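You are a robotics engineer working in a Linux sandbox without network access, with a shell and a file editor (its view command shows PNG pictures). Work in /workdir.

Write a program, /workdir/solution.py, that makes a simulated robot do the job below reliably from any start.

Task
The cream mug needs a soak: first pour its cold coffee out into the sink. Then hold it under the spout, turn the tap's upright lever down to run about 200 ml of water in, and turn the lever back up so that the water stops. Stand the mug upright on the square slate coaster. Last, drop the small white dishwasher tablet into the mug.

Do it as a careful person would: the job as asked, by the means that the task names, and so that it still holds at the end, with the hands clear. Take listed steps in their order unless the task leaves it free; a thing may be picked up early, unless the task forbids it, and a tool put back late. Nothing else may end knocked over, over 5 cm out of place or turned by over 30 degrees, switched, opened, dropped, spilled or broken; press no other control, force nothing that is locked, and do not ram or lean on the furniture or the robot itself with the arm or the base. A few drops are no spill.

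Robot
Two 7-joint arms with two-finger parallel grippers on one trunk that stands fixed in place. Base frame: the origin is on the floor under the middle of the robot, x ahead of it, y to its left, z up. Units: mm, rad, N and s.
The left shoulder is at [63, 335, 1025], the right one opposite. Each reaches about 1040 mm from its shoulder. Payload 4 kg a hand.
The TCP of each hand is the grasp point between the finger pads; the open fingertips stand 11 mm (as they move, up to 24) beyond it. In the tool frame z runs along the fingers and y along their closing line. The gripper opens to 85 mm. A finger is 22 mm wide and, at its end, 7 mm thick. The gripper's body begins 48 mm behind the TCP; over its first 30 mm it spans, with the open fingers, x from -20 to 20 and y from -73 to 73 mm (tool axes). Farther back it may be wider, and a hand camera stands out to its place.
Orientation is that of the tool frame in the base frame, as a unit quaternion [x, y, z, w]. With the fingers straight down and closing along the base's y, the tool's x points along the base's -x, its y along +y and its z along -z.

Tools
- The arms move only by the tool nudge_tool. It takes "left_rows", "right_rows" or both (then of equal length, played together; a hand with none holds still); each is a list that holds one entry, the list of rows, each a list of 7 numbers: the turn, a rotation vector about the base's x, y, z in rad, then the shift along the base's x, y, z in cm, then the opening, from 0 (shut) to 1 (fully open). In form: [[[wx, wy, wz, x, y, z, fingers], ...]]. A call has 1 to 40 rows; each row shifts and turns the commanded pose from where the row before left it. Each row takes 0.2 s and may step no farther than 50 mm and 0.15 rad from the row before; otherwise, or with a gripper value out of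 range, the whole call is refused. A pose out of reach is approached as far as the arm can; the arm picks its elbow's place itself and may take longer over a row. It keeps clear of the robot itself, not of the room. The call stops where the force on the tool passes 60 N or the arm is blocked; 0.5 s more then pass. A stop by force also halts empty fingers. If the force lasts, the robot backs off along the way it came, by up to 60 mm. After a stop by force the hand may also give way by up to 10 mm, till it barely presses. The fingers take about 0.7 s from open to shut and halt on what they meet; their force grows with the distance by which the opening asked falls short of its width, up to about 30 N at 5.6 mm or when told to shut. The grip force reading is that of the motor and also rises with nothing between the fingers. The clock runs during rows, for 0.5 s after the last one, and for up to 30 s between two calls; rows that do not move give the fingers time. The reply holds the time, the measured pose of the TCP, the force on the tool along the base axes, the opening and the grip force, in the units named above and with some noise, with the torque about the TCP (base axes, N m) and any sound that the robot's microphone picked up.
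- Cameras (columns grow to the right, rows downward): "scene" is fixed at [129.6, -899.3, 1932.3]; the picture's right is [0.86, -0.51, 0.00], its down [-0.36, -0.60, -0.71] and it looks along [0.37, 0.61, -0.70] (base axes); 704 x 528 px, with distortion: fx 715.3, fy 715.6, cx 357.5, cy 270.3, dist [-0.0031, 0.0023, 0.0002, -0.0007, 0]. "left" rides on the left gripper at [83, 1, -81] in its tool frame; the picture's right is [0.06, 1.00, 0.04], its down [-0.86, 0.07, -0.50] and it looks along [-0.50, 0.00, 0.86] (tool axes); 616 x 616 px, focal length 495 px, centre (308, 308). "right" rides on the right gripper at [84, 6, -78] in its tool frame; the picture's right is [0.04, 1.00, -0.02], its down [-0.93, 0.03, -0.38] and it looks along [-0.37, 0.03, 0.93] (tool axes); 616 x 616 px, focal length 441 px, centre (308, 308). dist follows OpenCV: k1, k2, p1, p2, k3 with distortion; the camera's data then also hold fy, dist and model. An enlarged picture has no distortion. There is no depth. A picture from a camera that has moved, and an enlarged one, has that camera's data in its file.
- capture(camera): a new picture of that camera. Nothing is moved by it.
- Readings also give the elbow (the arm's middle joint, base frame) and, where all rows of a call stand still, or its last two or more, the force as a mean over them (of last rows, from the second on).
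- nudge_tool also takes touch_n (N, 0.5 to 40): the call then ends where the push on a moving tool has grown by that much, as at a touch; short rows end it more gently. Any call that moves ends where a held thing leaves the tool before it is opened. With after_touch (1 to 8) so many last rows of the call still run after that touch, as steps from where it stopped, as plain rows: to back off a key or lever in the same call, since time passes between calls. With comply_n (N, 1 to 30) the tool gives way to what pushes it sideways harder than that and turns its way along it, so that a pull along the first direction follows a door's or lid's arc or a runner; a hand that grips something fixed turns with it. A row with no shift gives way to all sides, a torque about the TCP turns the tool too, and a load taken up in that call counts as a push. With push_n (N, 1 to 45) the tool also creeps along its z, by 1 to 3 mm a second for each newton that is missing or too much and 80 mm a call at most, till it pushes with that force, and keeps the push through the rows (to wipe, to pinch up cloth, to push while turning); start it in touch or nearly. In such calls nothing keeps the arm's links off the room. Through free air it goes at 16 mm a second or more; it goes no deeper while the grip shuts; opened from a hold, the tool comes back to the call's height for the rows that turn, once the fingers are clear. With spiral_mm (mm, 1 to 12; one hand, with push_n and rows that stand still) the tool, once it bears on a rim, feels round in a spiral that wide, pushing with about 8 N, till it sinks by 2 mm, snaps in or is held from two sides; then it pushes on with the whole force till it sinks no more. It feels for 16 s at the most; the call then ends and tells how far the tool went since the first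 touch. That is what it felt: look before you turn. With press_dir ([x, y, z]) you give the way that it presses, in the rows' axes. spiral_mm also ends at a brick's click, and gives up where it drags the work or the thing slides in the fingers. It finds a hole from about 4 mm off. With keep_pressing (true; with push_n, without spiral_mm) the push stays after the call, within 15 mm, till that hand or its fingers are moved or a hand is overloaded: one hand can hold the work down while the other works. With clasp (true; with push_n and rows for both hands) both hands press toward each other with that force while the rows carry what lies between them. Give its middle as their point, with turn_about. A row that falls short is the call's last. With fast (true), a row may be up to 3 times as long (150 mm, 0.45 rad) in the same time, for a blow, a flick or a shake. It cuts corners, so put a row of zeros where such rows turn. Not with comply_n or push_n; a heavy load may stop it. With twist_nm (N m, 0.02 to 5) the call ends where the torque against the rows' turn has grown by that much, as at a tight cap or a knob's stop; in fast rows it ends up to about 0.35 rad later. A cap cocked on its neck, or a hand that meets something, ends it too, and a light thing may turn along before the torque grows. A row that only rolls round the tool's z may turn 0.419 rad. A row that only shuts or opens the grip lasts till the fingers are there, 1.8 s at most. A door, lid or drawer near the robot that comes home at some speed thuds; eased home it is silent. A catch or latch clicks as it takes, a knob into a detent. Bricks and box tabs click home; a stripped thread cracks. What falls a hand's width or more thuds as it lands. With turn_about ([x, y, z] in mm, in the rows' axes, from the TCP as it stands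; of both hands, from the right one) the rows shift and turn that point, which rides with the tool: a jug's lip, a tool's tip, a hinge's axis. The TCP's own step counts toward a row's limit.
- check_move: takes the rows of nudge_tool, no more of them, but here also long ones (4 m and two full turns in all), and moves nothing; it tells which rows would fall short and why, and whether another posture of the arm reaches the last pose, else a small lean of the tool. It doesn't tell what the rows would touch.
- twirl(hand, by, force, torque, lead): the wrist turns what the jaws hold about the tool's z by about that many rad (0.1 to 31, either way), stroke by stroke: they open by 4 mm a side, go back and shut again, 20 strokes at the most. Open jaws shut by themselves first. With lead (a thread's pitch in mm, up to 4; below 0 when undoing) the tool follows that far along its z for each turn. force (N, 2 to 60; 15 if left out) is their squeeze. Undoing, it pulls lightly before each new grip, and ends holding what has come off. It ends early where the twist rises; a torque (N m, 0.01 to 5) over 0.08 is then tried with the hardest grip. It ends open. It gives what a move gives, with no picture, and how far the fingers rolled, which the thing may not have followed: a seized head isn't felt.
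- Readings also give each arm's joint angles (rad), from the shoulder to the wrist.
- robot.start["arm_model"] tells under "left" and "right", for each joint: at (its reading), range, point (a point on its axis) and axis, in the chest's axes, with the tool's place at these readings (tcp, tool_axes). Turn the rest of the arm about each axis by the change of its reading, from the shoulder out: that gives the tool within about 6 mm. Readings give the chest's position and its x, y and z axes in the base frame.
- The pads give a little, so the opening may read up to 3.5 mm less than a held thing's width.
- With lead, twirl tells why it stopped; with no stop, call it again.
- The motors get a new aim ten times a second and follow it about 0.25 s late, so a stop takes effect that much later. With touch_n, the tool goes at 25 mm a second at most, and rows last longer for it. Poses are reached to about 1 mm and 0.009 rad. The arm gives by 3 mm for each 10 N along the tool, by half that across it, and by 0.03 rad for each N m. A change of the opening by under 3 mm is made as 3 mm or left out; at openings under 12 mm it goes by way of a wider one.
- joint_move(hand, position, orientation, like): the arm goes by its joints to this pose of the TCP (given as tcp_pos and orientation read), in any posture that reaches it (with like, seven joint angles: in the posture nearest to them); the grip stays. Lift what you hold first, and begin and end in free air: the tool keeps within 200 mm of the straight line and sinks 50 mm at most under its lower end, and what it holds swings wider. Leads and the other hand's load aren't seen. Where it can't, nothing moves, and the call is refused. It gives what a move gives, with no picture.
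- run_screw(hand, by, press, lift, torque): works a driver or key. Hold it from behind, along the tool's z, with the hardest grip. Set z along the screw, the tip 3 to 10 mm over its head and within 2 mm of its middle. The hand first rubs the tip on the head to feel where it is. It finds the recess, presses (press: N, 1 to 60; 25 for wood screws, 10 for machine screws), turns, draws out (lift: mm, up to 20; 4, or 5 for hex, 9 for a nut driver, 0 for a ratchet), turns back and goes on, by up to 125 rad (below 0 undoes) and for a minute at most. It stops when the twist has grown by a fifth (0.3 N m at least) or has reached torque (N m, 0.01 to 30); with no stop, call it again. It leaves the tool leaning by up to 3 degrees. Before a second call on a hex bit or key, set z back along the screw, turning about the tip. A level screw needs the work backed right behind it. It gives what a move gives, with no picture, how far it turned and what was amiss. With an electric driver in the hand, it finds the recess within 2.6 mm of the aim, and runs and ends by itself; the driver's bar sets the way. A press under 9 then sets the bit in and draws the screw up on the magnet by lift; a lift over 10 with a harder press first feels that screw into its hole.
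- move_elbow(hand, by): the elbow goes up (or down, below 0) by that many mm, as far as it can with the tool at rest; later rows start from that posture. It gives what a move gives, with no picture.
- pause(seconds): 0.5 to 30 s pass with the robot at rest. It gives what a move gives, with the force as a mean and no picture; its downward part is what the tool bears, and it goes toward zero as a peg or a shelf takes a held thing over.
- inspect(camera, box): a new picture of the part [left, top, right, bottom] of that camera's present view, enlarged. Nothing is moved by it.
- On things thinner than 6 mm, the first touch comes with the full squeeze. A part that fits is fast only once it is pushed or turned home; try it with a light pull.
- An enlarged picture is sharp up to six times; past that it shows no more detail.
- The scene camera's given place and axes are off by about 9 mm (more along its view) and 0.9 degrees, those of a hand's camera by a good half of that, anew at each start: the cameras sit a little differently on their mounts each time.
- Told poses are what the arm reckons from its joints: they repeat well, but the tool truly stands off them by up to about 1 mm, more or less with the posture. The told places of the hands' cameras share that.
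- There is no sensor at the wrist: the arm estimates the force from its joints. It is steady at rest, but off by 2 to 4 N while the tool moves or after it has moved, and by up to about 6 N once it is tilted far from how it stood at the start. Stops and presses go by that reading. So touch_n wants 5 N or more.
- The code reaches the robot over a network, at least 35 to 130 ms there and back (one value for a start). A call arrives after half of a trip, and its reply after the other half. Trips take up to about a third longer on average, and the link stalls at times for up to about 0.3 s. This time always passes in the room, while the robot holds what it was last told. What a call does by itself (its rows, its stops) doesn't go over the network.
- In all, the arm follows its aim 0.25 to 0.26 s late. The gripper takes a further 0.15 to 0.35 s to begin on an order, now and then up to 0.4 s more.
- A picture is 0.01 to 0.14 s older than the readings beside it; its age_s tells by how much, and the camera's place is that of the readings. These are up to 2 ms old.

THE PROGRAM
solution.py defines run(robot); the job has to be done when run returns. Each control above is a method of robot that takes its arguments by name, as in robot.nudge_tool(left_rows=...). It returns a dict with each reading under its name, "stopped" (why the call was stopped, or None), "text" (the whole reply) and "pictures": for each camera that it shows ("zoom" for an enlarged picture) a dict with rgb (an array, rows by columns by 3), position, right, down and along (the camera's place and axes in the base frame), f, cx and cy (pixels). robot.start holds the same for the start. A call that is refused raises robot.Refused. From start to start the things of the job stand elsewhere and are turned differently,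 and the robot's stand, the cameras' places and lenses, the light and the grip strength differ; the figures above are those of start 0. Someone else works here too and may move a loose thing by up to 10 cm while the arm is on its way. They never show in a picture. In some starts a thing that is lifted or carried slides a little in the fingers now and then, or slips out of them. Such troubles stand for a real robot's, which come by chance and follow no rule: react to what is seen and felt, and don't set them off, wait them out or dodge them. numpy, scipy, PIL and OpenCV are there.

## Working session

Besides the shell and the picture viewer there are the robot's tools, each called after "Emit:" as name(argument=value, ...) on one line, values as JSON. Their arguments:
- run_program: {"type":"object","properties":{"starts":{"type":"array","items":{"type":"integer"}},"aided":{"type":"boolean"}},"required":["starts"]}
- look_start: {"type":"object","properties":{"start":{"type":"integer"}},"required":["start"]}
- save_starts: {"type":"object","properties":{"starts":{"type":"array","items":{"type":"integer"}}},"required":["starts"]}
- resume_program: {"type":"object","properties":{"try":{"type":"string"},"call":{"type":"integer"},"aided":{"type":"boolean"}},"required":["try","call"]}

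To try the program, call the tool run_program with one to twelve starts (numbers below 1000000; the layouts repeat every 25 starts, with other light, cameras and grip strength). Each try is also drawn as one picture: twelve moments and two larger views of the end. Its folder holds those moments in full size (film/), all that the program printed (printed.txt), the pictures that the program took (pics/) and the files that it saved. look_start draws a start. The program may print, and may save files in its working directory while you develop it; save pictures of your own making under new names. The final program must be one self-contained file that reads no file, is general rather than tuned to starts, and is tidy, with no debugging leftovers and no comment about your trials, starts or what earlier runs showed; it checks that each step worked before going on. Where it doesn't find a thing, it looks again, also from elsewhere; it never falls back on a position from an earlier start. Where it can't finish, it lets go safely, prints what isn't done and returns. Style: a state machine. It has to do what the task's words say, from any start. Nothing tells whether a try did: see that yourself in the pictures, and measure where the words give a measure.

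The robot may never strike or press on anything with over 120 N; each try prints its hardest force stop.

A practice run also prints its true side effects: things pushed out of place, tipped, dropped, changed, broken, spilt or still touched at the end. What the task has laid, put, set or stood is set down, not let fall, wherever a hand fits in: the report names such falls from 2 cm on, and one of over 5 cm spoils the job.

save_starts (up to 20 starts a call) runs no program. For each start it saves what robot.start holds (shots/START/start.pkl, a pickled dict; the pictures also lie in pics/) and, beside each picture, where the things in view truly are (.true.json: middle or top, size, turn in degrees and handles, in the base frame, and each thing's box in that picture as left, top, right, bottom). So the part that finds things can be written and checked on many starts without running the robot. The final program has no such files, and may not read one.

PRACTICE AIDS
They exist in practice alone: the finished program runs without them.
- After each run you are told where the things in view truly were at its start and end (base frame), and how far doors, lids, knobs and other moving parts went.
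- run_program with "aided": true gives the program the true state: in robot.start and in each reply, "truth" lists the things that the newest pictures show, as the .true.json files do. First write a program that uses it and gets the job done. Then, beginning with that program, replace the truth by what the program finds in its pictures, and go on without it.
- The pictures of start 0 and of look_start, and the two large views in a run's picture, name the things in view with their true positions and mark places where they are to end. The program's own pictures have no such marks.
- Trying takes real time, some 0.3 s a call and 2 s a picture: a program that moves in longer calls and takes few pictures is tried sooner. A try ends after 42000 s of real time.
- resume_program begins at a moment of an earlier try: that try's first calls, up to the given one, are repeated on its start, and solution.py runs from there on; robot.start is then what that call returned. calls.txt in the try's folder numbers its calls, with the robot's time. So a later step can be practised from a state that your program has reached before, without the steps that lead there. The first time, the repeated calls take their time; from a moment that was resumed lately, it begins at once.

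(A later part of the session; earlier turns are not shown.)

Emit:
run_program(starts=[1,3,4,5,7,8,9,12,13,20], aided=true)

```text
start 1: the program ran to its end; ended at 271 s after 143 calls; force stops 0; side effects: none; picture: runs/013_start1/film.png
truly, at the start (base frame, mm): mug middle [694.0, -255.0, 936.0], turned -61.0 degrees; sink bowl middle [783.0, 24.0, 737.0], turned -91.0 degrees; slate coaster middle [950.0, -292.0, 893.0], turned -51.0 degrees; dishwasher tablet middle [556.0, -531.0, 898.0], turned -102.0 degrees
truly, at the end (base frame, mm): mug middle [967.0, -296.0, 942.0], turned -9.0 degrees; sink bowl middle [783.0, 24.0, 737.0], turned -91.0 degrees; slate coaster middle [950.0, -292.0, 893.0], turned -51.0 degrees; dishwasher tablet tray middle [551.0, -748.0, 900.0], turned -90.0 degrees
truly, parts that move: tap spout turns from 0 (shut) to 60 (open) degrees: 0 at the start, 0 to 0 on the way, -0 at the end; kettle lid turns from 0 (shut) to 82 (open) degrees: -0 at the start, -0 to -0 on the way, -0 at the end; kettle switch turns from 0 (shut) to 14 (open) degrees: -0 at the start, -0 to -0 on the way, -0 at the end; tap lever turns from 0 (shut) to 40 (open) degrees: 0 at the start, 0 to 14.8 on the way, 0 at the end; soap pump slides from 0 (shut) to 14 (open) mm: -0 at the start, -0 to -0 on the way, -0 at the end
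          held: rim [ 665.  288. 1024.] true [889.0, 985.0] 2
          the left arm stopped: the hand fell short of its aim
 131.8 s  RECOVER
 134.2 s  CARRY_MUG
            held: rim [ 668.  288. 1023.] true [890.0, 983.0] 0
 134.2 s  SET_DOWN
            to stand the mug down: left #0/25 at [-125.  269.  107.] az 31 pitch 30 err 3.3 q [ 0.9  0.6  0.6  1.9  1.5  0.5 -2.3]
            held: rim [ 669.  289. 1022.] true [890.0, 983.0] 0
            !! 147.6 nudge_tool stopped in row 4 (left hand): the force on the tool changed by as much as was asked; the commanded pose now lies on the row's line, as far along as the tool got
 151.3 s  PICK_MUG
            to the mug: right #0/12 at [-243.  170.  158.] az 41 pitch 20 err 1.1 q [ 1.6  0.8  1.1  1.9  0.5 -0.6 -1. ]
            held: rim [661. 286. 982.] true [890.0, 983.0] 0
 184.1 s  CARRY_MUG
            held: rim [ 660.  287. 1020.] true [928.0, 1021.0] 0
 184.1 s  SET_DOWN
            to stand the mug down: right #0/25 at [ 159. -324.  102.] az 1 pitch 20 err 1.3 q [ 0.5  1.1  0.9  1.3  0.7 -0.5 -1.3]
            held: rim [ 935. -292. 1025.] true [933.0, 1026.0] 0
            !! 202.4 nudge_tool stopped in row 12 (right hand): the force on the tool changed by as much as was asked; the commanded pose now lies on the row's line, as far along as the tool got
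 206.1 s  CHECK_MUG
            to a viewpoint: right #0/20 at [  61. -340.  181.] az 3 pitch 40 err 0.4 q [-0.1  0.6 -0.3  1.3  0.4  0.4 -0.3]
 212.1 s  PICK_TABLET
            to the tablet: right #0/6 at [-224. -576.  182.] az -11 pitch 90 err 0.6 q [-0.5  0.6 -0.3  1.   0.2  1.5  0.1]
          the fingers shut to 0 mm, which is not the tablet's width
 223.4 s  RECOVER
 230.8 s  CHECK_MUG
            to a viewpoint: right #0/20 at [  60. -339.  181.] az 3 pitch 40 err 1.1 q [-0.2  0.7 -0.5  1.3  0.7  0.5 -0.5]
 235.1 s  PICK_TABLET
            to the tablet: right #0/6 at [-224. -576.  182.] az -11 pitch 90 err 0.5 q [-0.7  0.6 -0.7  1.   0.4  1.6 -0.1]
          the tablet is not where it was seen before
 237.9 s  PICK_TABLET
            to the tablet: right #0/6 at [-244. -527.  182.] az -11 pitch 90 err 1.0 q [-0.7  0.5 -0.7  1.2  0.3  1.5 -0.2]
 249.9 s  DROP_TABLET
            over the mug: right #0/10 at [ 163. -323.  155.] az 3 pitch 45 err 1.1 q [-0.1  1.  -0.6  0.6  0.7  0.8 -0.3]
 264.3 s  CHECK_MUG
            to a viewpoint: right #0/20 at [  61. -339.  182.] az 3 pitch 40 err 0.6 q [-0.3  0.7 -0.5  1.3  0.8  0.4 -0.6]
The job is done.

start 3: the program ran to its end; ended at 481 s after 298 calls; force stops 14, the hardest at 80 N; side effects: spilled 4 ml or g; picture: runs/013_start3/film.png
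truly, at the start (base frame, mm): mug middle [674.0, -147.0, 958.0], turned -59.0 degrees; sink bowl middle [761.0, 129.0, 752.0], turned -84.0 degrees; slate coaster middle [853.0, -277.0, 913.0], turned -152.0 degrees; dishwasher tablet middle [755.0, -477.0, 918.0], turned -136.0 degrees
truly, at the end (base frame, mm): mug middle [746.0, -221.0, 958.0], turned -40.0 degrees; sink bowl middle [761.0, 129.0, 752.0], turned -84.0 degrees; slate coaster middle [853.0, -277.0, 913.0], turned -152.0 degrees; dishwasher tablet middle [755.0, -477.0, 918.0], turned -136.0 degrees; dishwasher tablet tray middle [617.0, -677.0, 920.0], turned -100.0 degrees
truly, parts that move: tap spout turns from 0 (shut) to 60 (open) degrees: 0 at the start, 0 to 0 on the way, -0 at the end; tap lever turns from 0 (shut) to 40 (open) degrees: 0 at the start, 0 to 14.6 on the way, -0 at the end
          under the spout: left #0/37 at [33.  2. 22.] az -11 pitch 30 err 0.4 q [ 0.1  0.8 -0.5  1.7 -0.8 -0.6  0.9]
            to the lever: right #0/8 at [  94. -147.  187.] az 31 pitch 0 err 1.1 q [-0.3  1.3 -1.2  1.3  0.2 -0.4  0.9]
            lever -0.0 [234.6 -63.9 138. ]
            held: rim [796. 135. 960.] true [860.0, 959.0] 2
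            swing t 421.5 aim 11.0 angle 6.9 F [28.1 11.7 -0.5] w 12.8
            swing t 422.5 aim 20.1 angle 14.6 F [27.5 12.   1.8] w 12.5
            held: rim [796. 135. 959.] true [860.0, 958.0] 2
            guess 21
            held: rim [796. 135. 959.] true [860.0, 958.0] 2
            guess 39
            held: rim [796. 135. 959.] true [860.0, 958.0] 2
            guess 58
            held: rim [796. 135. 959.] true [860.0, 958.0] 2
            guess 81
            held: rim [796. 135. 959.] true [860.0, 958.0] 2
            guess 101
            held: rim [796. 135. 959.] true [860.0, 958.0] 2
            guess 120
            held: rim [796. 135. 959.] true [860.0, 958.0] 2
            guess 138
            !! 431.2 nudge_tool stops so far: 14, the hardest at 80 N
            !! 431.2 nudge_tool stopped in row 6 (right hand): the force on the tool passed its limit at 71 N (the readings are from after the stop); the commanded pose is now the measured one
          the lever hand stopped: stopped in row 6 (right hand): the force on the tool passed its limit at 71 N (the readings are from after the stop); the commanded pose is now the measured one
            !! 432.3 nudge_tool stops so far: 15, the hardest at 80 N
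            !! 432.3 nudge_tool stopped in row 2 (right hand): the force on the tool passed its limit at 71 N (the readings are from after the stop); the commanded pose is now the measured one
            lever -0.0 [233.  -64.5 138. ]
          the lever hand stopped: stopped in row 2 (right hand): the force on the tool passed its limit at 71 N (the readings are from after the stop); the commanded pose is now the measured one
            to stand the mug down: left #0/25 at [ -67. -329.  106.] az -46 pitch 30 err 0.9 q [ 0.4  0.9 -0.5  1.2 -1.7 -0.2  2. ]
            held: rim [ 731. -207. 1043.] true [935.0, 1034.0] 2
            !! 459.3 nudge_tool stopped in row 6 (left hand): the force on the tool changed by as much as was asked; the commanded pose now lies on the row's line, as far along as the tool got
Not done: running the water in; standing the mug on the coaster; dropping the tablet in

start 4: the program ran to its end; ended at 351 s after 158 calls; force stops 0; side effects: none; picture: runs/013_start4/film.png
truly, at the start (base frame, mm): mug middle [657.0, -414.0, 928.0], turned 78.0 degrees; sink bowl middle [771.0, 90.0, 727.0], turned -88.0 degrees; slate coaster middle [861.0, -225.0, 885.0], turned 139.0 degrees; dishwasher tablet middle [731.0, -413.0, 889.0], turned -106.0 degrees; dishwasher tablet tray middle [562.0, -692.0, 891.0], turned -86.0 degrees
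truly, at the end (base frame, mm): mug middle [834.0, -295.0, 934.0], turned -24.0 degrees; sink bowl middle [771.0, 90.0, 727.0], turned -88.0 degrees; slate coaster middle [817.0, -287.0, 885.0], turned 139.0 degrees; dishwasher tablet middle [815.0, -286.0, 902.0], turned -76.0 degrees; dishwasher tablet tray middle [562.0, -692.0, 891.0], turned -86.0 degrees
truly, parts that move: tap spout turns from 0 (shut) to 60 (open) degrees: 0 at the start, 0 to 0 on the way, -0 at the end; dishwasher program dial turns from 0 (shut) to 240 (open) degrees: 0 at the start, 0 to 0 on the way, 0 at the end; kettle switch turns from 0 (shut) to 14 (open) degrees: -0 at the start, -0 to -0 on the way, -0 at the end; kettle lid turns from 0 (shut) to 82 (open) degrees: -0 at the start, -0 to -0 on the way, -0 at the end; toaster cancel button slides from 0 (shut) to 2 (open) mm: -0 at the start, -0 to -0 on the way, -0 at the end; toaster browning dial turns from 0 (shut) to 250 (open) degrees: 100 at the start, 100 to 100 on the way, 100 at the end; tap lever turns from 0 (shut) to 40 (open) degrees: 0 at the start, 0 to 14.1 on the way, 0.8 at the end
3] w 11.2
            swing t 202.9 aim 0.8 angle 0.8 F [6.7 0.5 0.2] w 11.2
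            flow 90 swept 2.238
            held: rim [805.  93. 929.] true [835.0, 928.0] 0
            guess 201
          the mug holds 201 ml
            lever 0.8 [232.  -64.5 138. ]
            held: rim [805.  92. 929.] true [835.0, 929.0] 0
            guess 201
 206.8 s  CARRY_MUG
            held: rim [805.  92. 929.] true [835.0, 929.0] 0
 206.8 s  SET_DOWN
            to stand the mug down: left #1/25 at [ -67. -268.  106.] az -42 pitch 30 err 0.5 q [ 0.4  0.9 -0.5  1.4 -1.1 -0.2  1.4]
            held: rim [ 717. -176. 1013.] true [911.0, 1007.0] 1
            !! 237.2 nudge_tool stopped in row 6 (left hand): the force on the tool changed by as much as was asked; the commanded pose now lies on the row's line, as far along as the tool got
 240.1 s  PICK_MUG
            to the mug: right #0/12 at [-201. -264.  187.] az -2 pitch 30 err 0.9 q [-1.7 -0.4 -1.9  2.1  0.2 -0.1 -0.7]
          the fingers shut to 0 mm, which is not the mug's width
 272.5 s  RECOVER
 278.5 s  CHECK_MUG
            to a viewpoint: right #0/20 at [-157. -278.  194.] az 11 pitch 50 err 1.2 q [-0.3  0.3 -0.8  1.7  0.6  0.5 -0.5]
 282.3 s  PICK_MUG
            to the mug: right #0/12 at [-150. -293.  157.] az 8 pitch 20 err 1.3 q [ 0.2  0.4 -0.1  2.3 -0.1 -0.7  0.1]
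            held: rim [ 777. -176.  975.] true [882.0, 974.0] 0
 300.2 s  CARRY_MUG
            held: rim [ 776. -175. 1011.] true [918.0, 1011.0] 0
 300.2 s  SET_DOWN
            to stand the mug down: right #0/25 at [  32. -388.  101.] az -2 pitch 20 err 0.5 q [ 0.1  0.7  0.   1.8 -0.1 -0.6  0.1]
            held: rim [ 817. -287. 1017.] true [924.0, 1018.0] 0
            !! 311.2 nudge_tool stopped in row 10 (right hand): the force on the tool changed by as much as was asked; the commanded pose now lies on the row's line, as far along as the tool got
 314.9 s  CHECK_MUG
            to a viewpoint: right #0/20 at [ -60. -380.  199.] az 1 pitch 50 err 1.0 q [ 0.2  0.4  0.2  1.5 -0.2  0.6  0.1]
 317.1 s  PICK_TABLET
            to the tablet: right #0/6 at [ -98. -500.  189.] az -18 pitch 75 err 1.3 q [ 0.1  0.6  0.4  1.  -0.2  1.3 -0.1]
 329.4 s  DROP_TABLET
            over the mug: right #0/10 at [  28. -387.  149.] az 1 pitch 65 err 0.3 q [ 0.1  0.8  0.3  0.8 -0.2  1.1  0.1]
 341.9 s  CHECK_MUG
            to a viewpoint: right #0/20 at [ -60. -381.  199.] az 1 pitch 50 err 0.9 q [ 0.2  0.4  0.2  1.5 -0.2  0.6  0.1]
The job is done.

start 5: the program ran to its end; ended at 300 s after 139 calls; force stops 0; side effects: none; picture: runs/013_start5/film.png
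truly, at the start (base frame, mm): mug middle [743.0, 28.0, 966.0], turned 18.0 degrees; sink bowl middle [572.0, 485.0, 758.0], turned -50.0 degrees; slate coaster middle [775.0, 284.0, 921.0], turned 32.0 degrees; dishwasher tablet middle [892.0, -166.0, 926.0], turned -141.0 degrees; tap spout middle [693.0, 587.0, 1195.0], turned to 0.0 degrees (shut 0.0, open 60.0)
truly, at the end (base frame, mm): mug middle [796.0, 282.0, 973.0], turned -3.0 degrees; sink bowl middle [572.0, 485.0, 758.0], turned -50.0 degrees; slate coaster middle [774.0, 284.0, 921.0], turned 32.0 degrees; soap pump middle [377.0, 881.0, 1104.0], slid to -0.0 (shut 0.0, open 14.0)
truly, parts that move: tap spout turns from 0 (shut) to 60 (open) degrees: 0 at the start, 0 to 0 on the way, 0 at the end; soap pump slides from 0 (shut) to 14 (open) mm: -0 at the start, -0 to -0 on the way, -0 at the end; dishwasher power button slides from 0 (shut) to 2 (open) mm: -0 at the start, -0 to -0 on the way, -0 at the end; dishwasher program dial turns from 0 (shut) to 240 (open) degrees: 0 at the start, 0 to 0 on the way, 0 at the end; kettle lid turns from 0 (shut) to 82 (open) degrees: -0 at the start, -0 to -0 on the way, -0 at the end; tap lever turns from 0 (shut) to 40 (open) degrees: 0 at the start, 0 to 15 on the way, 0.4 at the end; kettle switch turns from 0 (shut) to 14 (open) degrees: -0 at the start, -0 to -0 on the way, -0 at the end; toaster cancel button slides from 0 (shut) to 2 (open) mm: -0 at the start, -0 to -0 on the way, -0 at the end
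 w 11.6
            swing t 163.0 aim 0.2 angle 0.3 F [ 0.1 -3.5  0.1] w 11.6
            flow 90 swept 1.559
            lever 0.0 [233.  -64.5 138. ]
            to a viewpoint: left #0/20 at [-52. 111. 174.] az -36 pitch 40 err 1.4 q [-1.  -0.1 -0.1  2.1 -1.1  0.7  1.5]
            guess 140
          the mug holds 140 ml
 173.8 s  FILL_STANDING
          the hands can't reach spout and lever at once, so the mug stands under the spout
            to the lever: left #0/12 at [ 115. -162.  187.] az 40 pitch 0 err 0.7 q [ 0.3  1.1  0.1  0.7  1.4  1.6 -1.9]
            lever 0.0 [233.3 -64.8 137.7]
            swing t 192.0 aim 11.0 angle 7.8 F [14.1 -2.7 -0.1] w 12.5
            swing t 192.8 aim 10.9 angle 8.0 F [11.6 -2.3  1.4] w 11.6
            swing t 196.9 aim -4.9 angle 1.3 F [-27.3   6.6  -0.3] w 11.6
            swing t 197.7 aim -6.9 angle 0.3 F [-29.4   7.3   1.4] w 11.6
            swing t 199.4 aim 0.3 angle 0.3 F [-4.6  2.7  0.8] w 11.6
            flow 90 swept 0.676
            lever 0.4 [232.2 -63.9 138. ]
            to a viewpoint: left #0/20 at [-52. 111. 174.] az -36 pitch 40 err 0.9 q [-0.4 -0.1  0.4  2.1  2.1 -0.6 -1.7]
            guess 200
          the mug holds 200 ml
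 211.4 s  PICK_MUG
            to the mug: left #0/12 at [-29.  14.  50.] az -10 pitch 60 err 1.5 q [-0.8  0.4 -0.8  2.   0.9  0.6 -1.1]
            held: rim [607. 517. 843.] true [746.0, 842.0] 0
 241.8 s  CARRY_MUG
            held: rim [606. 518. 879.] true [780.0, 879.0] 1
 241.8 s  SET_DOWN
            to stand the mug down: left #0/25 at [  25. -280.  113.] az -40 pitch 60 err 1.8 q [-0.3  0.8 -0.9  1.1  0.9  1.  -0.6]
            held: rim [ 776.  284. 1060.] true [962.0, 1059.0] 0
            !! 255.7 nudge_tool stopped in row 11 (left hand): the force on the tool changed by as much as was asked; the commanded pose now lies on the row's line, as far along as the tool got
 259.4 s  CHECK_MUG
            to a viewpoint: left #0/20 at [ -10. -215.  201.] az -44 pitch 50 err 1.2 q [-0.6  0.5 -1.1  1.4  0.8  0.8 -0.5]
 260.8 s  PICK_TABLET
            to the tablet: left #0/3 at [-168. -561.  145.] az -91 pitch 32 err 0.9 q [-0.1  1.1 -1.3  1.   1.   0.6  0.1]
 275.4 s  DROP_TABLET
            over the mug: left #0/10 at [  30. -283.  145.] az -44 pitch 65 err 1.4 q [-0.3  0.9 -1.   0.8  0.8  1.3 -0.3]
 292.5 s  CHECK_MUG
            to a viewpoint: left #0/20 at [ -10. -216.  202.] az -44 pitch 50 err 0.8 q [-0.6  0.5 -1.1  1.4  0.8  0.8 -0.5]
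The job is done.

start 7: the program ran to its end; ended at 338 s after 166 calls; force stops 0; side effects: none; picture: runs/013_start7/film.png
truly, at the start (base frame, mm): mug middle [956.0, -59.0, 978.0], turned -84.0 degrees; sink bowl middle [610.0, 468.0, 767.0], turned -43.0 degrees; slate coaster middle [876.0, 304.0, 933.0], turned -128.0 degrees; dishwasher tablet middle [774.0, 216.0, 938.0], turned -165.0 degrees
truly, at the end (base frame, mm): mug middle [894.0, 298.0, 984.0], turned -13.0 degrees; sink bowl middle [610.0, 468.0, 767.0], turned -43.0 degrees; slate coaster middle [875.0, 304.0, 933.0], turned -128.0 degrees; soap pump middle [328.0, 821.0, 1118.0], slid to -0.0 (shut 0.0, open 14.0); soap bottle middle [345.0, 828.0, 1013.0], turned -68.0 degrees; saucepan lid middle [-90.0, 1054.0, 1048.0], turned -43.0 degrees; saucepan middle [-27.0, 995.0, 980.0], turned -43.0 degrees
truly, parts that move: soap pump slides from 0 (shut) to 14 (open) mm: -0 at the start, -0 to -0 on the way, -0 at the end; tap spout turns from 0 (shut) to 60 (open) degrees: 0 at the start, 0 to 0 on the way, -0 at the end; dishwasher program dial turns from 0 (shut) to 240 (open) degrees: 0 at the start, 0 to 0 on the way, 0 at the end; kettle switch turns from 0 (shut) to 14 (open) degrees: -0 at the start, -0 to -0 on the way, -0 at the end; tap lever turns from 0 (shut) to 40 (open) degrees: 0 at the start, 0 to 15.3 on the way, 0.8 at the end

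 194.8 s  RECOVER
            to the lever: left #0/12 at [ 107. -149.  187.] az 34 pitch 0 err 0.8 q [ 0.3  1.3  0.5  0.4  1.1  1.6 -1.6]
            lever 1.3 [231.6 -64.5 138. ]
            swing t 205.0 aim -2.0 angle 1.1 F [-16.8   6.1  -0.6] w 12.2
            swing t 205.7 aim -4.0 angle 0.5 F [-20.3   8.   -0.7] w 12.2
            swing t 206.5 aim 0.5 angle 0.6 F [-0.8  0.2  0.7] w 12.2
            lever 0.5 [232.4 -64.5 138. ]
 224.5 s  FILL_STANDING
          the hands can't reach spout and lever at once, so the mug stands under the spout
            to the lever: left #9/12 at [ 100. -136.  186.] az 28 pitch 0 err 1.5 q [-2.5 -1.4 -1.5  0.8 -0.   1.1 -1.4]
            lever 0.5 [232.9 -64.5 138. ]
            swing t 246.4 aim 11.0 angle 4.9 F [19.7 -1.2 -1.1] w 12.9
            swing t 247.2 aim 13.7 angle 7.6 F [23.5 -1.1  1.1] w 12.2
            swing t 251.8 aim -8.1 angle 0.5 F [-29.5   7.5   1.4] w 12.2
            swing t 252.6 aim -10.1 angle -0.2 F [-32.6   7.6   1.2] w 12.2
            swing t 253.4 aim -12.1 angle -0.2 F [-35.7   6.2   3. ] w 12.2
            swing t 254.5 aim -0.2 angle 0.5 F [-0.3 -0.1  1.9] w 12.2
            flow 90 swept 0.668
            lever 0.8 [233.  -64.5 138. ]
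            to a viewpoint: left #0/20 at [-91.  50. 169.] az -30 pitch 40 err 0.2 q [-2.2  0.2 -2.2  2.1  1.   0.4 -1. ]
            guess 200
          the mug holds 200 ml
 266.9 s  PICK_MUG
            to the mug: left #0/12 at [-54.  30.  36.] az -17 pitch 45 err 0.3 q [-0.7  0.4 -0.8  2.2  1.7  0.6 -2. ]
            held: rim [644. 504. 853.] true [755.0, 852.0] 0
 283.8 s  CARRY_MUG
            held: rim [643. 504. 891.] true [792.0, 891.0] 1
 283.8 s  SET_DOWN
            to stand the mug down: left #0/25 at [  58. -296.  112.] az -47 pitch 45 err 0.2 q [-0.3  0.9 -1.   1.   1.2  0.8 -0.7]
            held: rim [ 876.  304. 1072.] true [973.0, 1072.0] 1
 302.4 s  CHECK_MUG
            to a viewpoint: left #0/20 at [  -3. -257.  200.] az -49 pitch 50 err 0.7 q [-0.4  0.8 -1.1  1.   1.   1.1 -0.5]
 304.0 s  PICK_TABLET
            to the tablet: left #0/7 at [-118. -226.  162.] az -32 pitch 75 err 1.4 q [-0.1  0.8 -1.   0.7  0.8  1.6 -0.8]
 316.5 s  DROP_TABLET
            over the mug: left #0/10 at [  52. -293.  146.] az -49 pitch 55 err 1.1 q [-0.2  1.  -1.   0.6  1.   1.2 -0.3]
 330.4 s  CHECK_MUG
            to a viewpoint: left #0/20 at [  -4. -258.  201.] az -49 pitch 50 err 0.4 q [-0.3  0.8 -1.1  1.   1.   1.1 -0.5]
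The job is done.

start 8: the program ran to its end; ended at 312 s after 152 calls; force stops 0; side effects: none; picture: runs/013_start8/film.png
truly, at the start (base frame, mm): mug middle [639.0, -170.0, 942.0], turned 151.0 degrees; sink bowl middle [762.0, 104.0, 740.0], turned -83.0 degrees; slate coaster middle [682.0, -430.0, 898.0], turned 98.0 degrees; dishwasher tablet middle [590.0, -310.0, 903.0], turned 135.0 degrees
truly, at the end (base frame, mm): mug middle [694.0, -446.0, 948.0], turned -55.0 degrees; sink bowl middle [762.0, 104.0, 740.0], turned -83.0 degrees; slate coaster middle [682.0, -430.0, 898.0], turned 98.0 degrees; dishwasher tablet tray middle [627.0, -698.0, 905.0], turned -73.0 degrees
truly, parts that move: tap spout turns from 0 (shut) to 60 (open) degrees: 0 at the start, 0 to 0 on the way, -0 at the end; tap lever turns from 0 (shut) to 40 (open) degrees: 0 at the start, 0 to 14.3 on the way, 0.1 at the end
        swing t 152.9 aim -2.3 angle -2.4 F [ 4.4  4.9 -0.4] w 11.2
            flow 90 swept 2.257
            held: rim [796. 111. 943.] true [849.0, 943.0] 0
            guess 203
          the mug holds 203 ml
            lever 0.1 [232.  -64.4 138. ]
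            held: rim [795. 110. 943.] true [849.0, 943.0] 0
            guess 203
 156.8 s  CARRY_MUG
            held: rim [795. 110. 943.] true [849.0, 943.0] 0
 156.8 s  SET_DOWN
            to stand the mug down: left #0/25 at [ -68. -269.  105.] az -17 pitch 30 err 0.7 q [ 1.3  1.2  1.3  1.2 -1.   0.4 -0.2]
            held: rim [ 730. -168. 1026.] true [933.0, 1027.0] 1
            !! 180.7 nudge_tool stopped in row 11 (left hand): the force on the tool changed by as much as was asked; the commanded pose now lies on the row's line, as far along as the tool got
 183.7 s  PICK_MUG
            to the mug: right #0/12 at [-193. -230.  186.] az -17 pitch 30 err 0.6 q [-1.6 -0.6 -1.9  1.9  0.5  0.1 -1.2]
          the fingers shut to 0 mm, which is not the mug's width
 215.6 s  RECOVER
 228.4 s  CHECK_MUG
            to a viewpoint: right #0/20 at [-164. -289.  196.] az 7 pitch 50 err 0.6 q [-0.2  0.3 -0.5  1.7  0.3  0.5 -0.2]
 232.2 s  PICK_MUG
            to the mug: right #0/12 at [-126. -224.  187.] az -27 pitch 30 err 0.9 q [ 1.   0.5  0.5  1.7  1.1  0.7 -1.8]
            held: rim [ 791. -176.  989.] true [895.0, 989.0] 0
 248.2 s  CARRY_MUG
            held: rim [ 792. -175. 1026.] true [933.0, 1027.0] 0
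 248.2 s  SET_DOWN
            to stand the mug down: right #0/25 at [-151. -527.  112.] az -37 pitch 30 err 1.4 q [ 0.9  0.9  1.4  2.   1.  -0.4 -1.8]
            held: rim [ 681. -431. 1034.] true [940.0, 1034.0] 0
            !! 262.4 nudge_tool stopped in row 11 (right hand): the force on the tool changed by as much as was asked; the commanded pose now lies on the row's line, as far along as the tool got
 265.5 s  CHECK_MUG
            to a viewpoint: right #0/20 at [-247. -508.  202.] az -16 pitch 50 err 0.7 q [ 0.9  0.1  1.2  1.9 -0.4  0.6  0.4]
 272.4 s  PICK_TABLET
            to the tablet: right #0/9 at [-224. -396.  180.] az 38 pitch 90 err 0.6 q [ 0.4  0.6  0.8  1.1 -0.4  1.6  1.1]
 286.3 s  DROP_TABLET
            over the mug: right #0/10 at [-150. -529.  146.] az -16 pitch 75 err 1.7 q [ 0.3  0.7  1.   1.1 -0.7  1.3  0.4]
 300.0 s  CHECK_MUG
            to a viewpoint: right #0/20 at [-245. -509.  203.] az -16 pitch 50 err 0.6 q [ 0.9  0.2  1.3  1.9 -0.5  0.6  0.5]
The job is done.

start 9: the program ran to its end; ended at 408 s after 216 calls; force stops 0; side effects: run sink tap spout was changed; picture: runs/013_start9/film.png
truly, at the start (base frame, mm): mug middle [682.0, 22.0, 972.0], turned -33.0 degrees; sink bowl middle [555.0, 571.0, 763.0], turned -47.0 degrees; slate coaster middle [775.0, 186.0, 927.0], turned -166.0 degrees; dishwasher tablet middle [885.0, -60.0, 932.0], turned -163.0 degrees
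truly, at the end (base frame, mm): mug middle [795.0, 186.0, 978.0], turned -4.0 degrees; sink bowl middle [555.0, 571.0, 763.0], turned -47.0 degrees; slate coaster middle [775.0, 186.0, 927.0], turned -166.0 degrees; dishwasher tablet middle [775.0, 179.0, 945.0], turned -138.0 degrees; soap pump middle [340.0, 959.0, 1110.0], slid to -0.0 (shut 0.0, open 14.0)
truly, parts that move: soap pump slides from 0 (shut) to 14 (open) mm: -0 at the start, -0 to -0 on the way, -0 at the end; tap spout turns from 0 (shut) to 60 (open) degrees: 0 at the start, 0 to 42.3 on the way, 40.9 at the end; kettle switch turns from 0 (shut) to 14 (open) degrees: -0 at the start, -0 to -0 on the way, -0 at the end; tap lever turns from 0 (shut) to 40 (open) degrees: 0 at the start, 0 to 15.5 on the way, 0.2 at the end; kettle lid turns from 0 (shut) to 82 (open) degrees: -0 at the start, -0 to -0 on the way, -0 at the end
swing t 268.3 aim -2.0 angle 1.9 F [-15.5   2.    0.2] w 11.5
            swing t 269.2 aim -4.0 angle 1.2 F [-20.3   3.1  -0.3] w 11.5
            swing t 270.0 aim -6.0 angle 0.2 F [-25.    4.    0.4] w 11.5
            swing t 271.0 aim 0.2 angle 0.6 F [ 0.4 -1.9  0. ] w 11.5
            lever 1.0 [231.4 -65.1 137.9]
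 285.6 s  FILL_STANDING
          the hands can't reach spout and lever at once, so the mug stands under the spout
            to the lever: left #0/12 at [ 116. -162.  188.] az 40 pitch 0 err 1.2 q [-2.7 -1.3 -2.   0.8  0.5  1.2 -1.7]
            lever 1.0 [231.4 -65.5 137.4]
            swing t 305.4 aim 11.0 angle 6.8 F [16.6  0.8  6.1] w 12.0
            swing t 306.2 aim 10.2 angle 6.8 F [13.4  0.5  5.9] w 11.5
            swing t 308.4 aim -5.3 angle -1.3 F [-15.4   3.6   6.3] w 11.5
            swing t 309.2 aim -7.3 angle -1.3 F [-26.3   4.9   6.3] w 11.5
            swing t 310.2 aim -1.3 angle -1.2 F [-0.7  2.6  5.8] w 11.5
            flow 89 swept 0.354
            lever 0.2 [233.7 -63.8 138. ]
            to a viewpoint: left #0/20 at [-74.  22. 181.] az -16 pitch 40 err 0.9 q [-2.3  0.2 -2.   2.1  1.   0.4 -0.9]
            guess 200
          the mug holds 200 ml
 323.1 s  PICK_MUG
            to the mug: left #0/12 at [-30.  16.  50.] az -13 pitch 60 err 0.8 q [-1.2  0.5 -1.1  1.9  1.   0.7 -0.9]
            held: rim [590. 601. 848.] true [751.0, 847.0] 0
 338.0 s  CARRY_MUG
            held: rim [591. 602. 887.] true [789.0, 886.0] 1
 338.0 s  SET_DOWN
            to stand the mug down: left #0/25 at [-103. -422.  110.] az -53 pitch 60 err 1.4 q [-0.2  0.9 -1.1  1.   1.   1.1 -0.6]
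            held: rim [ 775.  185. 1065.] true [967.0, 1064.0] 0
            !! 353.7 nudge_tool stopped in row 10 (left hand): the force on the tool changed by as much as was asked; the commanded pose now lies on the row's line, as far along as the tool got
 356.7 s  CHECK_MUG
            to a viewpoint: left #0/20 at [-137. -384.  204.] az -54 pitch 50 err 0.1 q [-0.4  0.7 -1.2  1.3  1.   1.  -0.6]
 358.2 s  PICK_TABLET
            to the tablet: right #0/2 at [-283. -624.  166.] az -26 pitch 45 err 1.5 q [ 0.1  0.6 -0.4  1.2  0.4  0.6 -0.3]
 385.6 s  DROP_TABLET
            over the mug: right #0/10 at [-103. -423.  156.] az -7 pitch 45 err 0.8 q [ 0.5  1.  -0.4  0.5  0.5  0.9 -0.1]
 401.3 s  CHECK_MUG
            to a viewpoint: right #0/20 at [-179. -392.  200.] az -7 pitch 50 err 0.5 q [ 0.5  0.8 -0.4  0.7  0.4  1.  -0.2]
The job is done.

start 12: the program ran to its end; ended at 225 s after 126 calls; force stops 0; side effects: none; picture: runs/013_start12/film.png
truly, at the start (base frame, mm): mug middle [518.0, -649.0, 978.0], turned -76.0 degrees; sink bowl middle [662.0, -419.0, 768.0], turned -128.0 degrees; slate coaster middle [410.0, -850.0, 933.0], turned -52.0 degrees; dishwasher tablet middle [339.0, -483.0, 938.0], turned -108.0 degrees
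truly, at the end (base frame, mm): mug middle [393.0, -859.0, 984.0], turned -155.0 degrees; sink bowl middle [662.0, -419.0, 768.0], turned -128.0 degrees; slate coaster middle [410.0, -850.0, 933.0], turned -52.0 degrees; dishwasher tablet middle [411.0, -853.0, 951.0], turned -145.0 degrees; dishwasher tablet tray middle [-30.0, -903.0, 940.0], turned -112.0 degrees
truly, parts that move: tap spout turns from 0 (shut) to 60 (open) degrees: 0 at the start, 0 to 0 on the way, 0 at the end; tap lever turns from 0 (shut) to 40 (open) degrees: 0 at the start, 0 to 14.8 on the way, 0 at the end; kettle switch turns from 0 (shut) to 14 (open) degrees: -0 at the start, -0 to -0 on the way, -0 at the end; kettle lid turns from 0 (shut) to 82 (open) degrees: -0 at the start, -0 to -0 on the way, -0 at the end
  swing t 115.9 aim -0.1 angle 0.0 F [-1.2  0.4  0.9] w 11.9
            flow 90 swept 1.609
            lever 0.0 [233.  -64.5 138. ]
            to a viewpoint: right #0/20 at [ -80. -120.  154.] az 43 pitch 40 err 0.7 q [-0.8  0.  -0.2  2.1  2.1 -0.6 -1.7]
            guess 140
          the mug holds 140 ml
 124.1 s  FILL_STANDING
          the hands can't reach spout and lever at once, so the mug stands under the spout
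            to the lever: right #0/12 at [ 121. -169.  186.] az 43 pitch 0 err 0.8 q [-1.   0.6 -0.2  1.9  1.1 -1.1 -0.5]
            lever 0.0 [232.1 -65.4 137.8]
            swing t 137.3 aim 11.0 angle 6.7 F [14.7  3.9 -0.5] w 13.2
            swing t 138.2 aim 12.2 angle 8.3 F [13.3  3.3  0.1] w 11.9
            swing t 142.3 aim -5.9 angle 0.9 F [-23.6  -5.6   2.5] w 11.6
            swing t 143.2 aim -7.9 angle -0.1 F [-27.6  -6.7   1.8] w 11.6
            swing t 144.2 aim -0.1 angle -0.1 F [1.2 0.1 1.2] w 11.9
            flow 87 swept 0.691
            lever 0.0 [233.  -64.5 138. ]
            to a viewpoint: right #0/20 at [ -79. -121.  154.] az 43 pitch 40 err 1.2 q [-0.8  0.  -0.2  2.1  2.  -0.6 -1.6]
            guess 200
          the mug holds 200 ml
 151.7 s  PICK_MUG
            to the mug: right #2/12 at [-37. -64.  37.] az 38 pitch 45 err 1.2 q [-0.7  0.3 -0.4  2.1  1.4 -0.1 -1. ]
            held: rim [ 701. -449.  853.] true [756.0, 853.0] 0
 167.4 s  CARRY_MUG
            held: rim [ 700. -448.  890.] true [793.0, 890.0] 0
 167.4 s  SET_DOWN
            to stand the mug down: right #0/4 at [  64. -481.  111.] az -72 pitch 45 err 0.6 q [-0.7  0.6 -0.2  1.3  1.   1.2 -1.7]
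            held: rim [ 410. -849. 1071.] true [973.0, 1071.0] 0
            !! 184.1 nudge_tool stopped in row 11 (right hand): the force on the tool changed by as much as was asked; the commanded pose now lies on the row's line, as far along as the tool got
 187.3 s  CHECK_MUG
            to a viewpoint: right #0/14 at [ -24. -457.  192.] az -18 pitch 50 err 0.7 q [-1.8  0.1 -0.9  1.7  0.3  0.6 -0.2]
 190.2 s  PICK_TABLET
            to the tablet: right #0/8 at [-211. -245.  174.] az 20 pitch 90 err 1.3 q [-1.6  0.1 -1.2  1.6  0.1  1.5  0.1]
 203.9 s  DROP_TABLET
            over the mug: right #0/10 at [  61. -482.  145.] az -18 pitch 75 err 1.1 q [-1.3  0.7 -0.7  1.   0.5  1.4 -0.3]
 217.3 s  CHECK_MUG
            to a viewpoint: right #0/14 at [ -23. -459.  193.] az -18 pitch 50 err 0.9 q [-1.9  0.2 -1.   1.7  0.3  0.6 -0.2]
The job is done.

start 13: the program ran to its end; ended at 448 s after 155 calls; force stops 0; side effects: mug tipped; mug was dropped, not set down; picture: runs/013_start13/film.png
truly, at the start (base frame, mm): mug middle [535.0, -385.0, 966.0], turned 89.0 degrees; sink bowl middle [760.0, -81.0, 760.0], turned -95.0 degrees; slate coaster middle [945.0, -422.0, 921.0], turned 179.0 degrees; dishwasher tablet middle [811.0, -554.0, 926.0], turned 138.0 degrees
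truly, at the end (base frame, mm): mug middle [867.0, -199.0, 779.0], turned -13.0 degrees; sink bowl middle [760.0, -81.0, 760.0], turned -95.0 degrees; slate coaster middle [945.0, -422.0, 921.0], turned 179.0 degrees; dishwasher tablet middle [811.0, -554.0, 926.0], turned 138.0 degrees; dishwasher tablet tray middle [462.0, -853.0, 928.0], turned -79.0 degrees
truly, parts that move: tap spout turns from 0 (shut) to 60 (open) degrees: 0 at the start, 0 to 0 on the way, 0 at the end; kettle lid turns from 0 (shut) to 82 (open) degrees: -0 at the start, -0 to -0 on the way, -0 at the end; tap lever turns from 0 (shut) to 40 (open) degrees: 0 at the start, 0 to 0 on the way, 0 at the end; soap pump slides from 0 (shut) to 14 (open) mm: -0 at the start, -0 to -0 on the way, -0 at the end
CK_MUG
            to the mug: right #1/5 at [  8. -44.   8.] az -35 pitch 45 err 0.2 q [ 0.4  1.  -0.4  1.   1.2  1.2 -1.7]
            !! 307.6 nudge_tool stopped in row 9 (right hand): the force on the tool changed by as much as was asked; the commanded pose now lies on the row's line, as far along as the tool got
          the hand met something on its way round the mug
 307.6 s  RECOVER
 317.4 s  PICK_MUG
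            to the mug: right #1/4 at [  8. -43.   9.] az -35 pitch 45 err 1.3 q [ 0.4  1.  -0.4  1.   1.1  1.2 -1.7]
            !! 334.5 nudge_tool stopped in row 8 (right hand): the force on the tool changed by as much as was asked; the commanded pose now lies on the row's line, as far along as the tool got
          the hand met something on its way round the mug
 334.5 s  RECOVER
 343.7 s  PICK_MUG
            to the mug: right #1/4 at [  9. -41.  10.] az -35 pitch 45 err 1.7 q [ 0.4  1.  -0.3  1.   1.1  1.2 -1.7]
            !! 360.8 nudge_tool stopped in row 9 (right hand): the force on the tool changed by as much as was asked; the commanded pose now lies on the row's line, as far along as the tool got
          the hand met something on its way round the mug
 360.8 s  RECOVER
 369.3 s  PICK_MUG
            to the mug: right #1/4 at [  8. -43.   7.] az -35 pitch 45 err 1.8 q [ 0.4  1.  -0.3  1.   1.1  1.2 -1.7]
            !! 387.2 nudge_tool stopped in row 9 (right hand): the force on the tool changed by as much as was asked; the commanded pose now lies on the row's line, as far along as the tool got
          the hand met something on its way round the mug
 387.2 s  RECOVER
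 395.7 s  PICK_MUG
            to the mug: right #1/4 at [ 10. -43.   8.] az -35 pitch 45 err 1.1 q [ 0.5  1.  -0.3  1.   1.1  1.2 -1.7]
            !! 411.4 nudge_tool stopped in row 9 (right hand): the force on the tool changed by as much as was asked; the commanded pose now lies on the row's line, as far along as the tool got
          the hand met something on its way round the mug
 411.4 s  RECOVER
 422.0 s  PICK_MUG
            to the mug: right #1/4 at [  9. -45.  10.] az -35 pitch 45 err 1.9 q [ 0.3  1.  -0.6  1.   1.4  1.3 -1.8]
            !! 439.8 nudge_tool stopped in row 9 (right hand): the force on the tool changed by as much as was asked; the commanded pose now lies on the row's line, as far along as the tool got
          the hand met something on its way round the mug
Not done: running the water in; standing the mug on the coaster; dropping the tablet in

start 20: the program ran to its end; ended at 316 s after 155 calls; force stops 0; side effects: none; picture: runs/013_start20/film.png
truly, at the start (base frame, mm): mug middle [619.0, -308.0, 941.0], turned -49.0 degrees; sink bowl middle [760.0, -66.0, 739.0], turned -97.0 degrees; slate coaster middle [732.0, -446.0, 897.0], turned -135.0 degrees; dishwasher tablet middle [665.0, -583.0, 902.0], turned 107.0 degrees
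truly, at the end (base frame, mm): mug middle [750.0, -452.0, 947.0], turned -17.0 degrees; sink bowl middle [760.0, -66.0, 739.0], turned -97.0 degrees; slate coaster middle [732.0, -446.0, 897.0], turned -135.0 degrees; dishwasher tablet tray middle [446.0, -823.0, 904.0], turned -80.0 degrees
truly, parts that move: tap spout turns from 0 (shut) to 60 (open) degrees: 0 at the start, 0 to 0 on the way, -0 at the end; tap lever turns from 0 (shut) to 40 (open) degrees: 0 at the start, 0 to 15.4 on the way, 1 at the end; soap pump slides from 0 (shut) to 14 (open) mm: -0 at the start, -0 to -0 on the way, -0 at the end; kettle lid turns from 0 (shut) to 82 (open) degrees: -0 at the start, -0 to -0 on the way, -0 at the end
w 10 (left hand): the force on the tool changed by as much as was asked; the commanded pose now lies on the row's line, as far along as the tool got
 150.2 s  PICK_MUG
            to the mug: right #0/12 at [-181.  184.  158.] az 37 pitch 20 err 0.6 q [ 0.4  0.6 -0.6  1.8  2.4  0.7 -2.3]
          the fingers shut to 0 mm, which is not the mug's width
 183.1 s  RECOVER
 194.0 s  CHECK_MUG
            to a viewpoint: left #0/20 at [-145.  277.  199.] az -3 pitch 50 err 0.5 q [-0.2  0.3 -0.5  1.6  0.3  0.6 -0.3]
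 197.6 s  PICK_MUG
            to the mug: left #0/12 at [-154.  319.  186.] az -3 pitch 30 err 0.8 q [-0.1  0.2 -0.2  2.1  0.4 -0.2 -0.3]
            held: rim [780. 239. 987.] true [894.0, 987.0] 0
 212.5 s  CARRY_MUG
            held: rim [ 781.  239. 1025.] true [932.0, 1025.0] 0
 212.5 s  SET_DOWN
            to stand the mug down: left #0/25 at [-69. 269. 105.] az 7 pitch 30 err 0.4 q [ 0.6  0.6  0.5  1.9 -0.2 -0.3 -0.1]
            held: rim [ 729.  205. 1025.] true [932.0, 1026.0] 0
            !! 222.8 nudge_tool stopped in row 11 (left hand): the force on the tool changed by as much as was asked; the commanded pose now lies on the row's line, as far along as the tool got
 225.7 s  PICK_MUG
            to the mug: right #0/12 at [-173.  189.  186.] az 37 pitch 30 err 0.6 q [ 0.8  0.5 -0.1  1.6  1.6  0.3 -1.7]
            held: rim [729. 205. 987.] true [894.0, 987.0] 0
 259.8 s  CARRY_MUG
            held: rim [ 728.  206. 1024.] true [930.0, 1025.0] 1
 259.8 s  SET_DOWN
            to stand the mug down: right #0/25 at [  16. -388.  113.] az -3 pitch 30 err 1.1 q [-0.1  0.5  0.1  1.9  0.1 -0.3 -0.1]
            held: rim [ 731. -446. 1032.] true [939.0, 1033.0] 1
            !! 280.5 nudge_tool stopped in row 11 (right hand): the force on the tool changed by as much as was asked; the commanded pose now lies on the row's line, as far along as the tool got
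 284.0 s  CHECK_MUG
            to a viewpoint: right #0/20 at [ -67. -386.  201.] az -3 pitch 50 err 0.9 q [-0.3  0.3 -0.1  1.7  0.1  0.5 -0.1]
 285.8 s  PICK_TABLET
            to the tablet: right #0/6 at [-105. -566.  187.] az 24 pitch 60 err 0.4 q [-1.1  0.5 -0.6  1.3 -0.1  1.1  0.9]
 298.7 s  DROP_TABLET
            over the mug: right #0/10 at [  18. -388.  150.] az -3 pitch 65 err 0.6 q [-0.3  0.6 -0.3  1.1  0.2  1.  -0.1]
 311.1 s  CHECK_MUG
            to a viewpoint: right #0/20 at [ -67. -385.  200.] az -3 pitch 50 err 0.7 q [-0.4  0.3 -0.3  1.7  0.2  0.5 -0.1]
The job is done.
```

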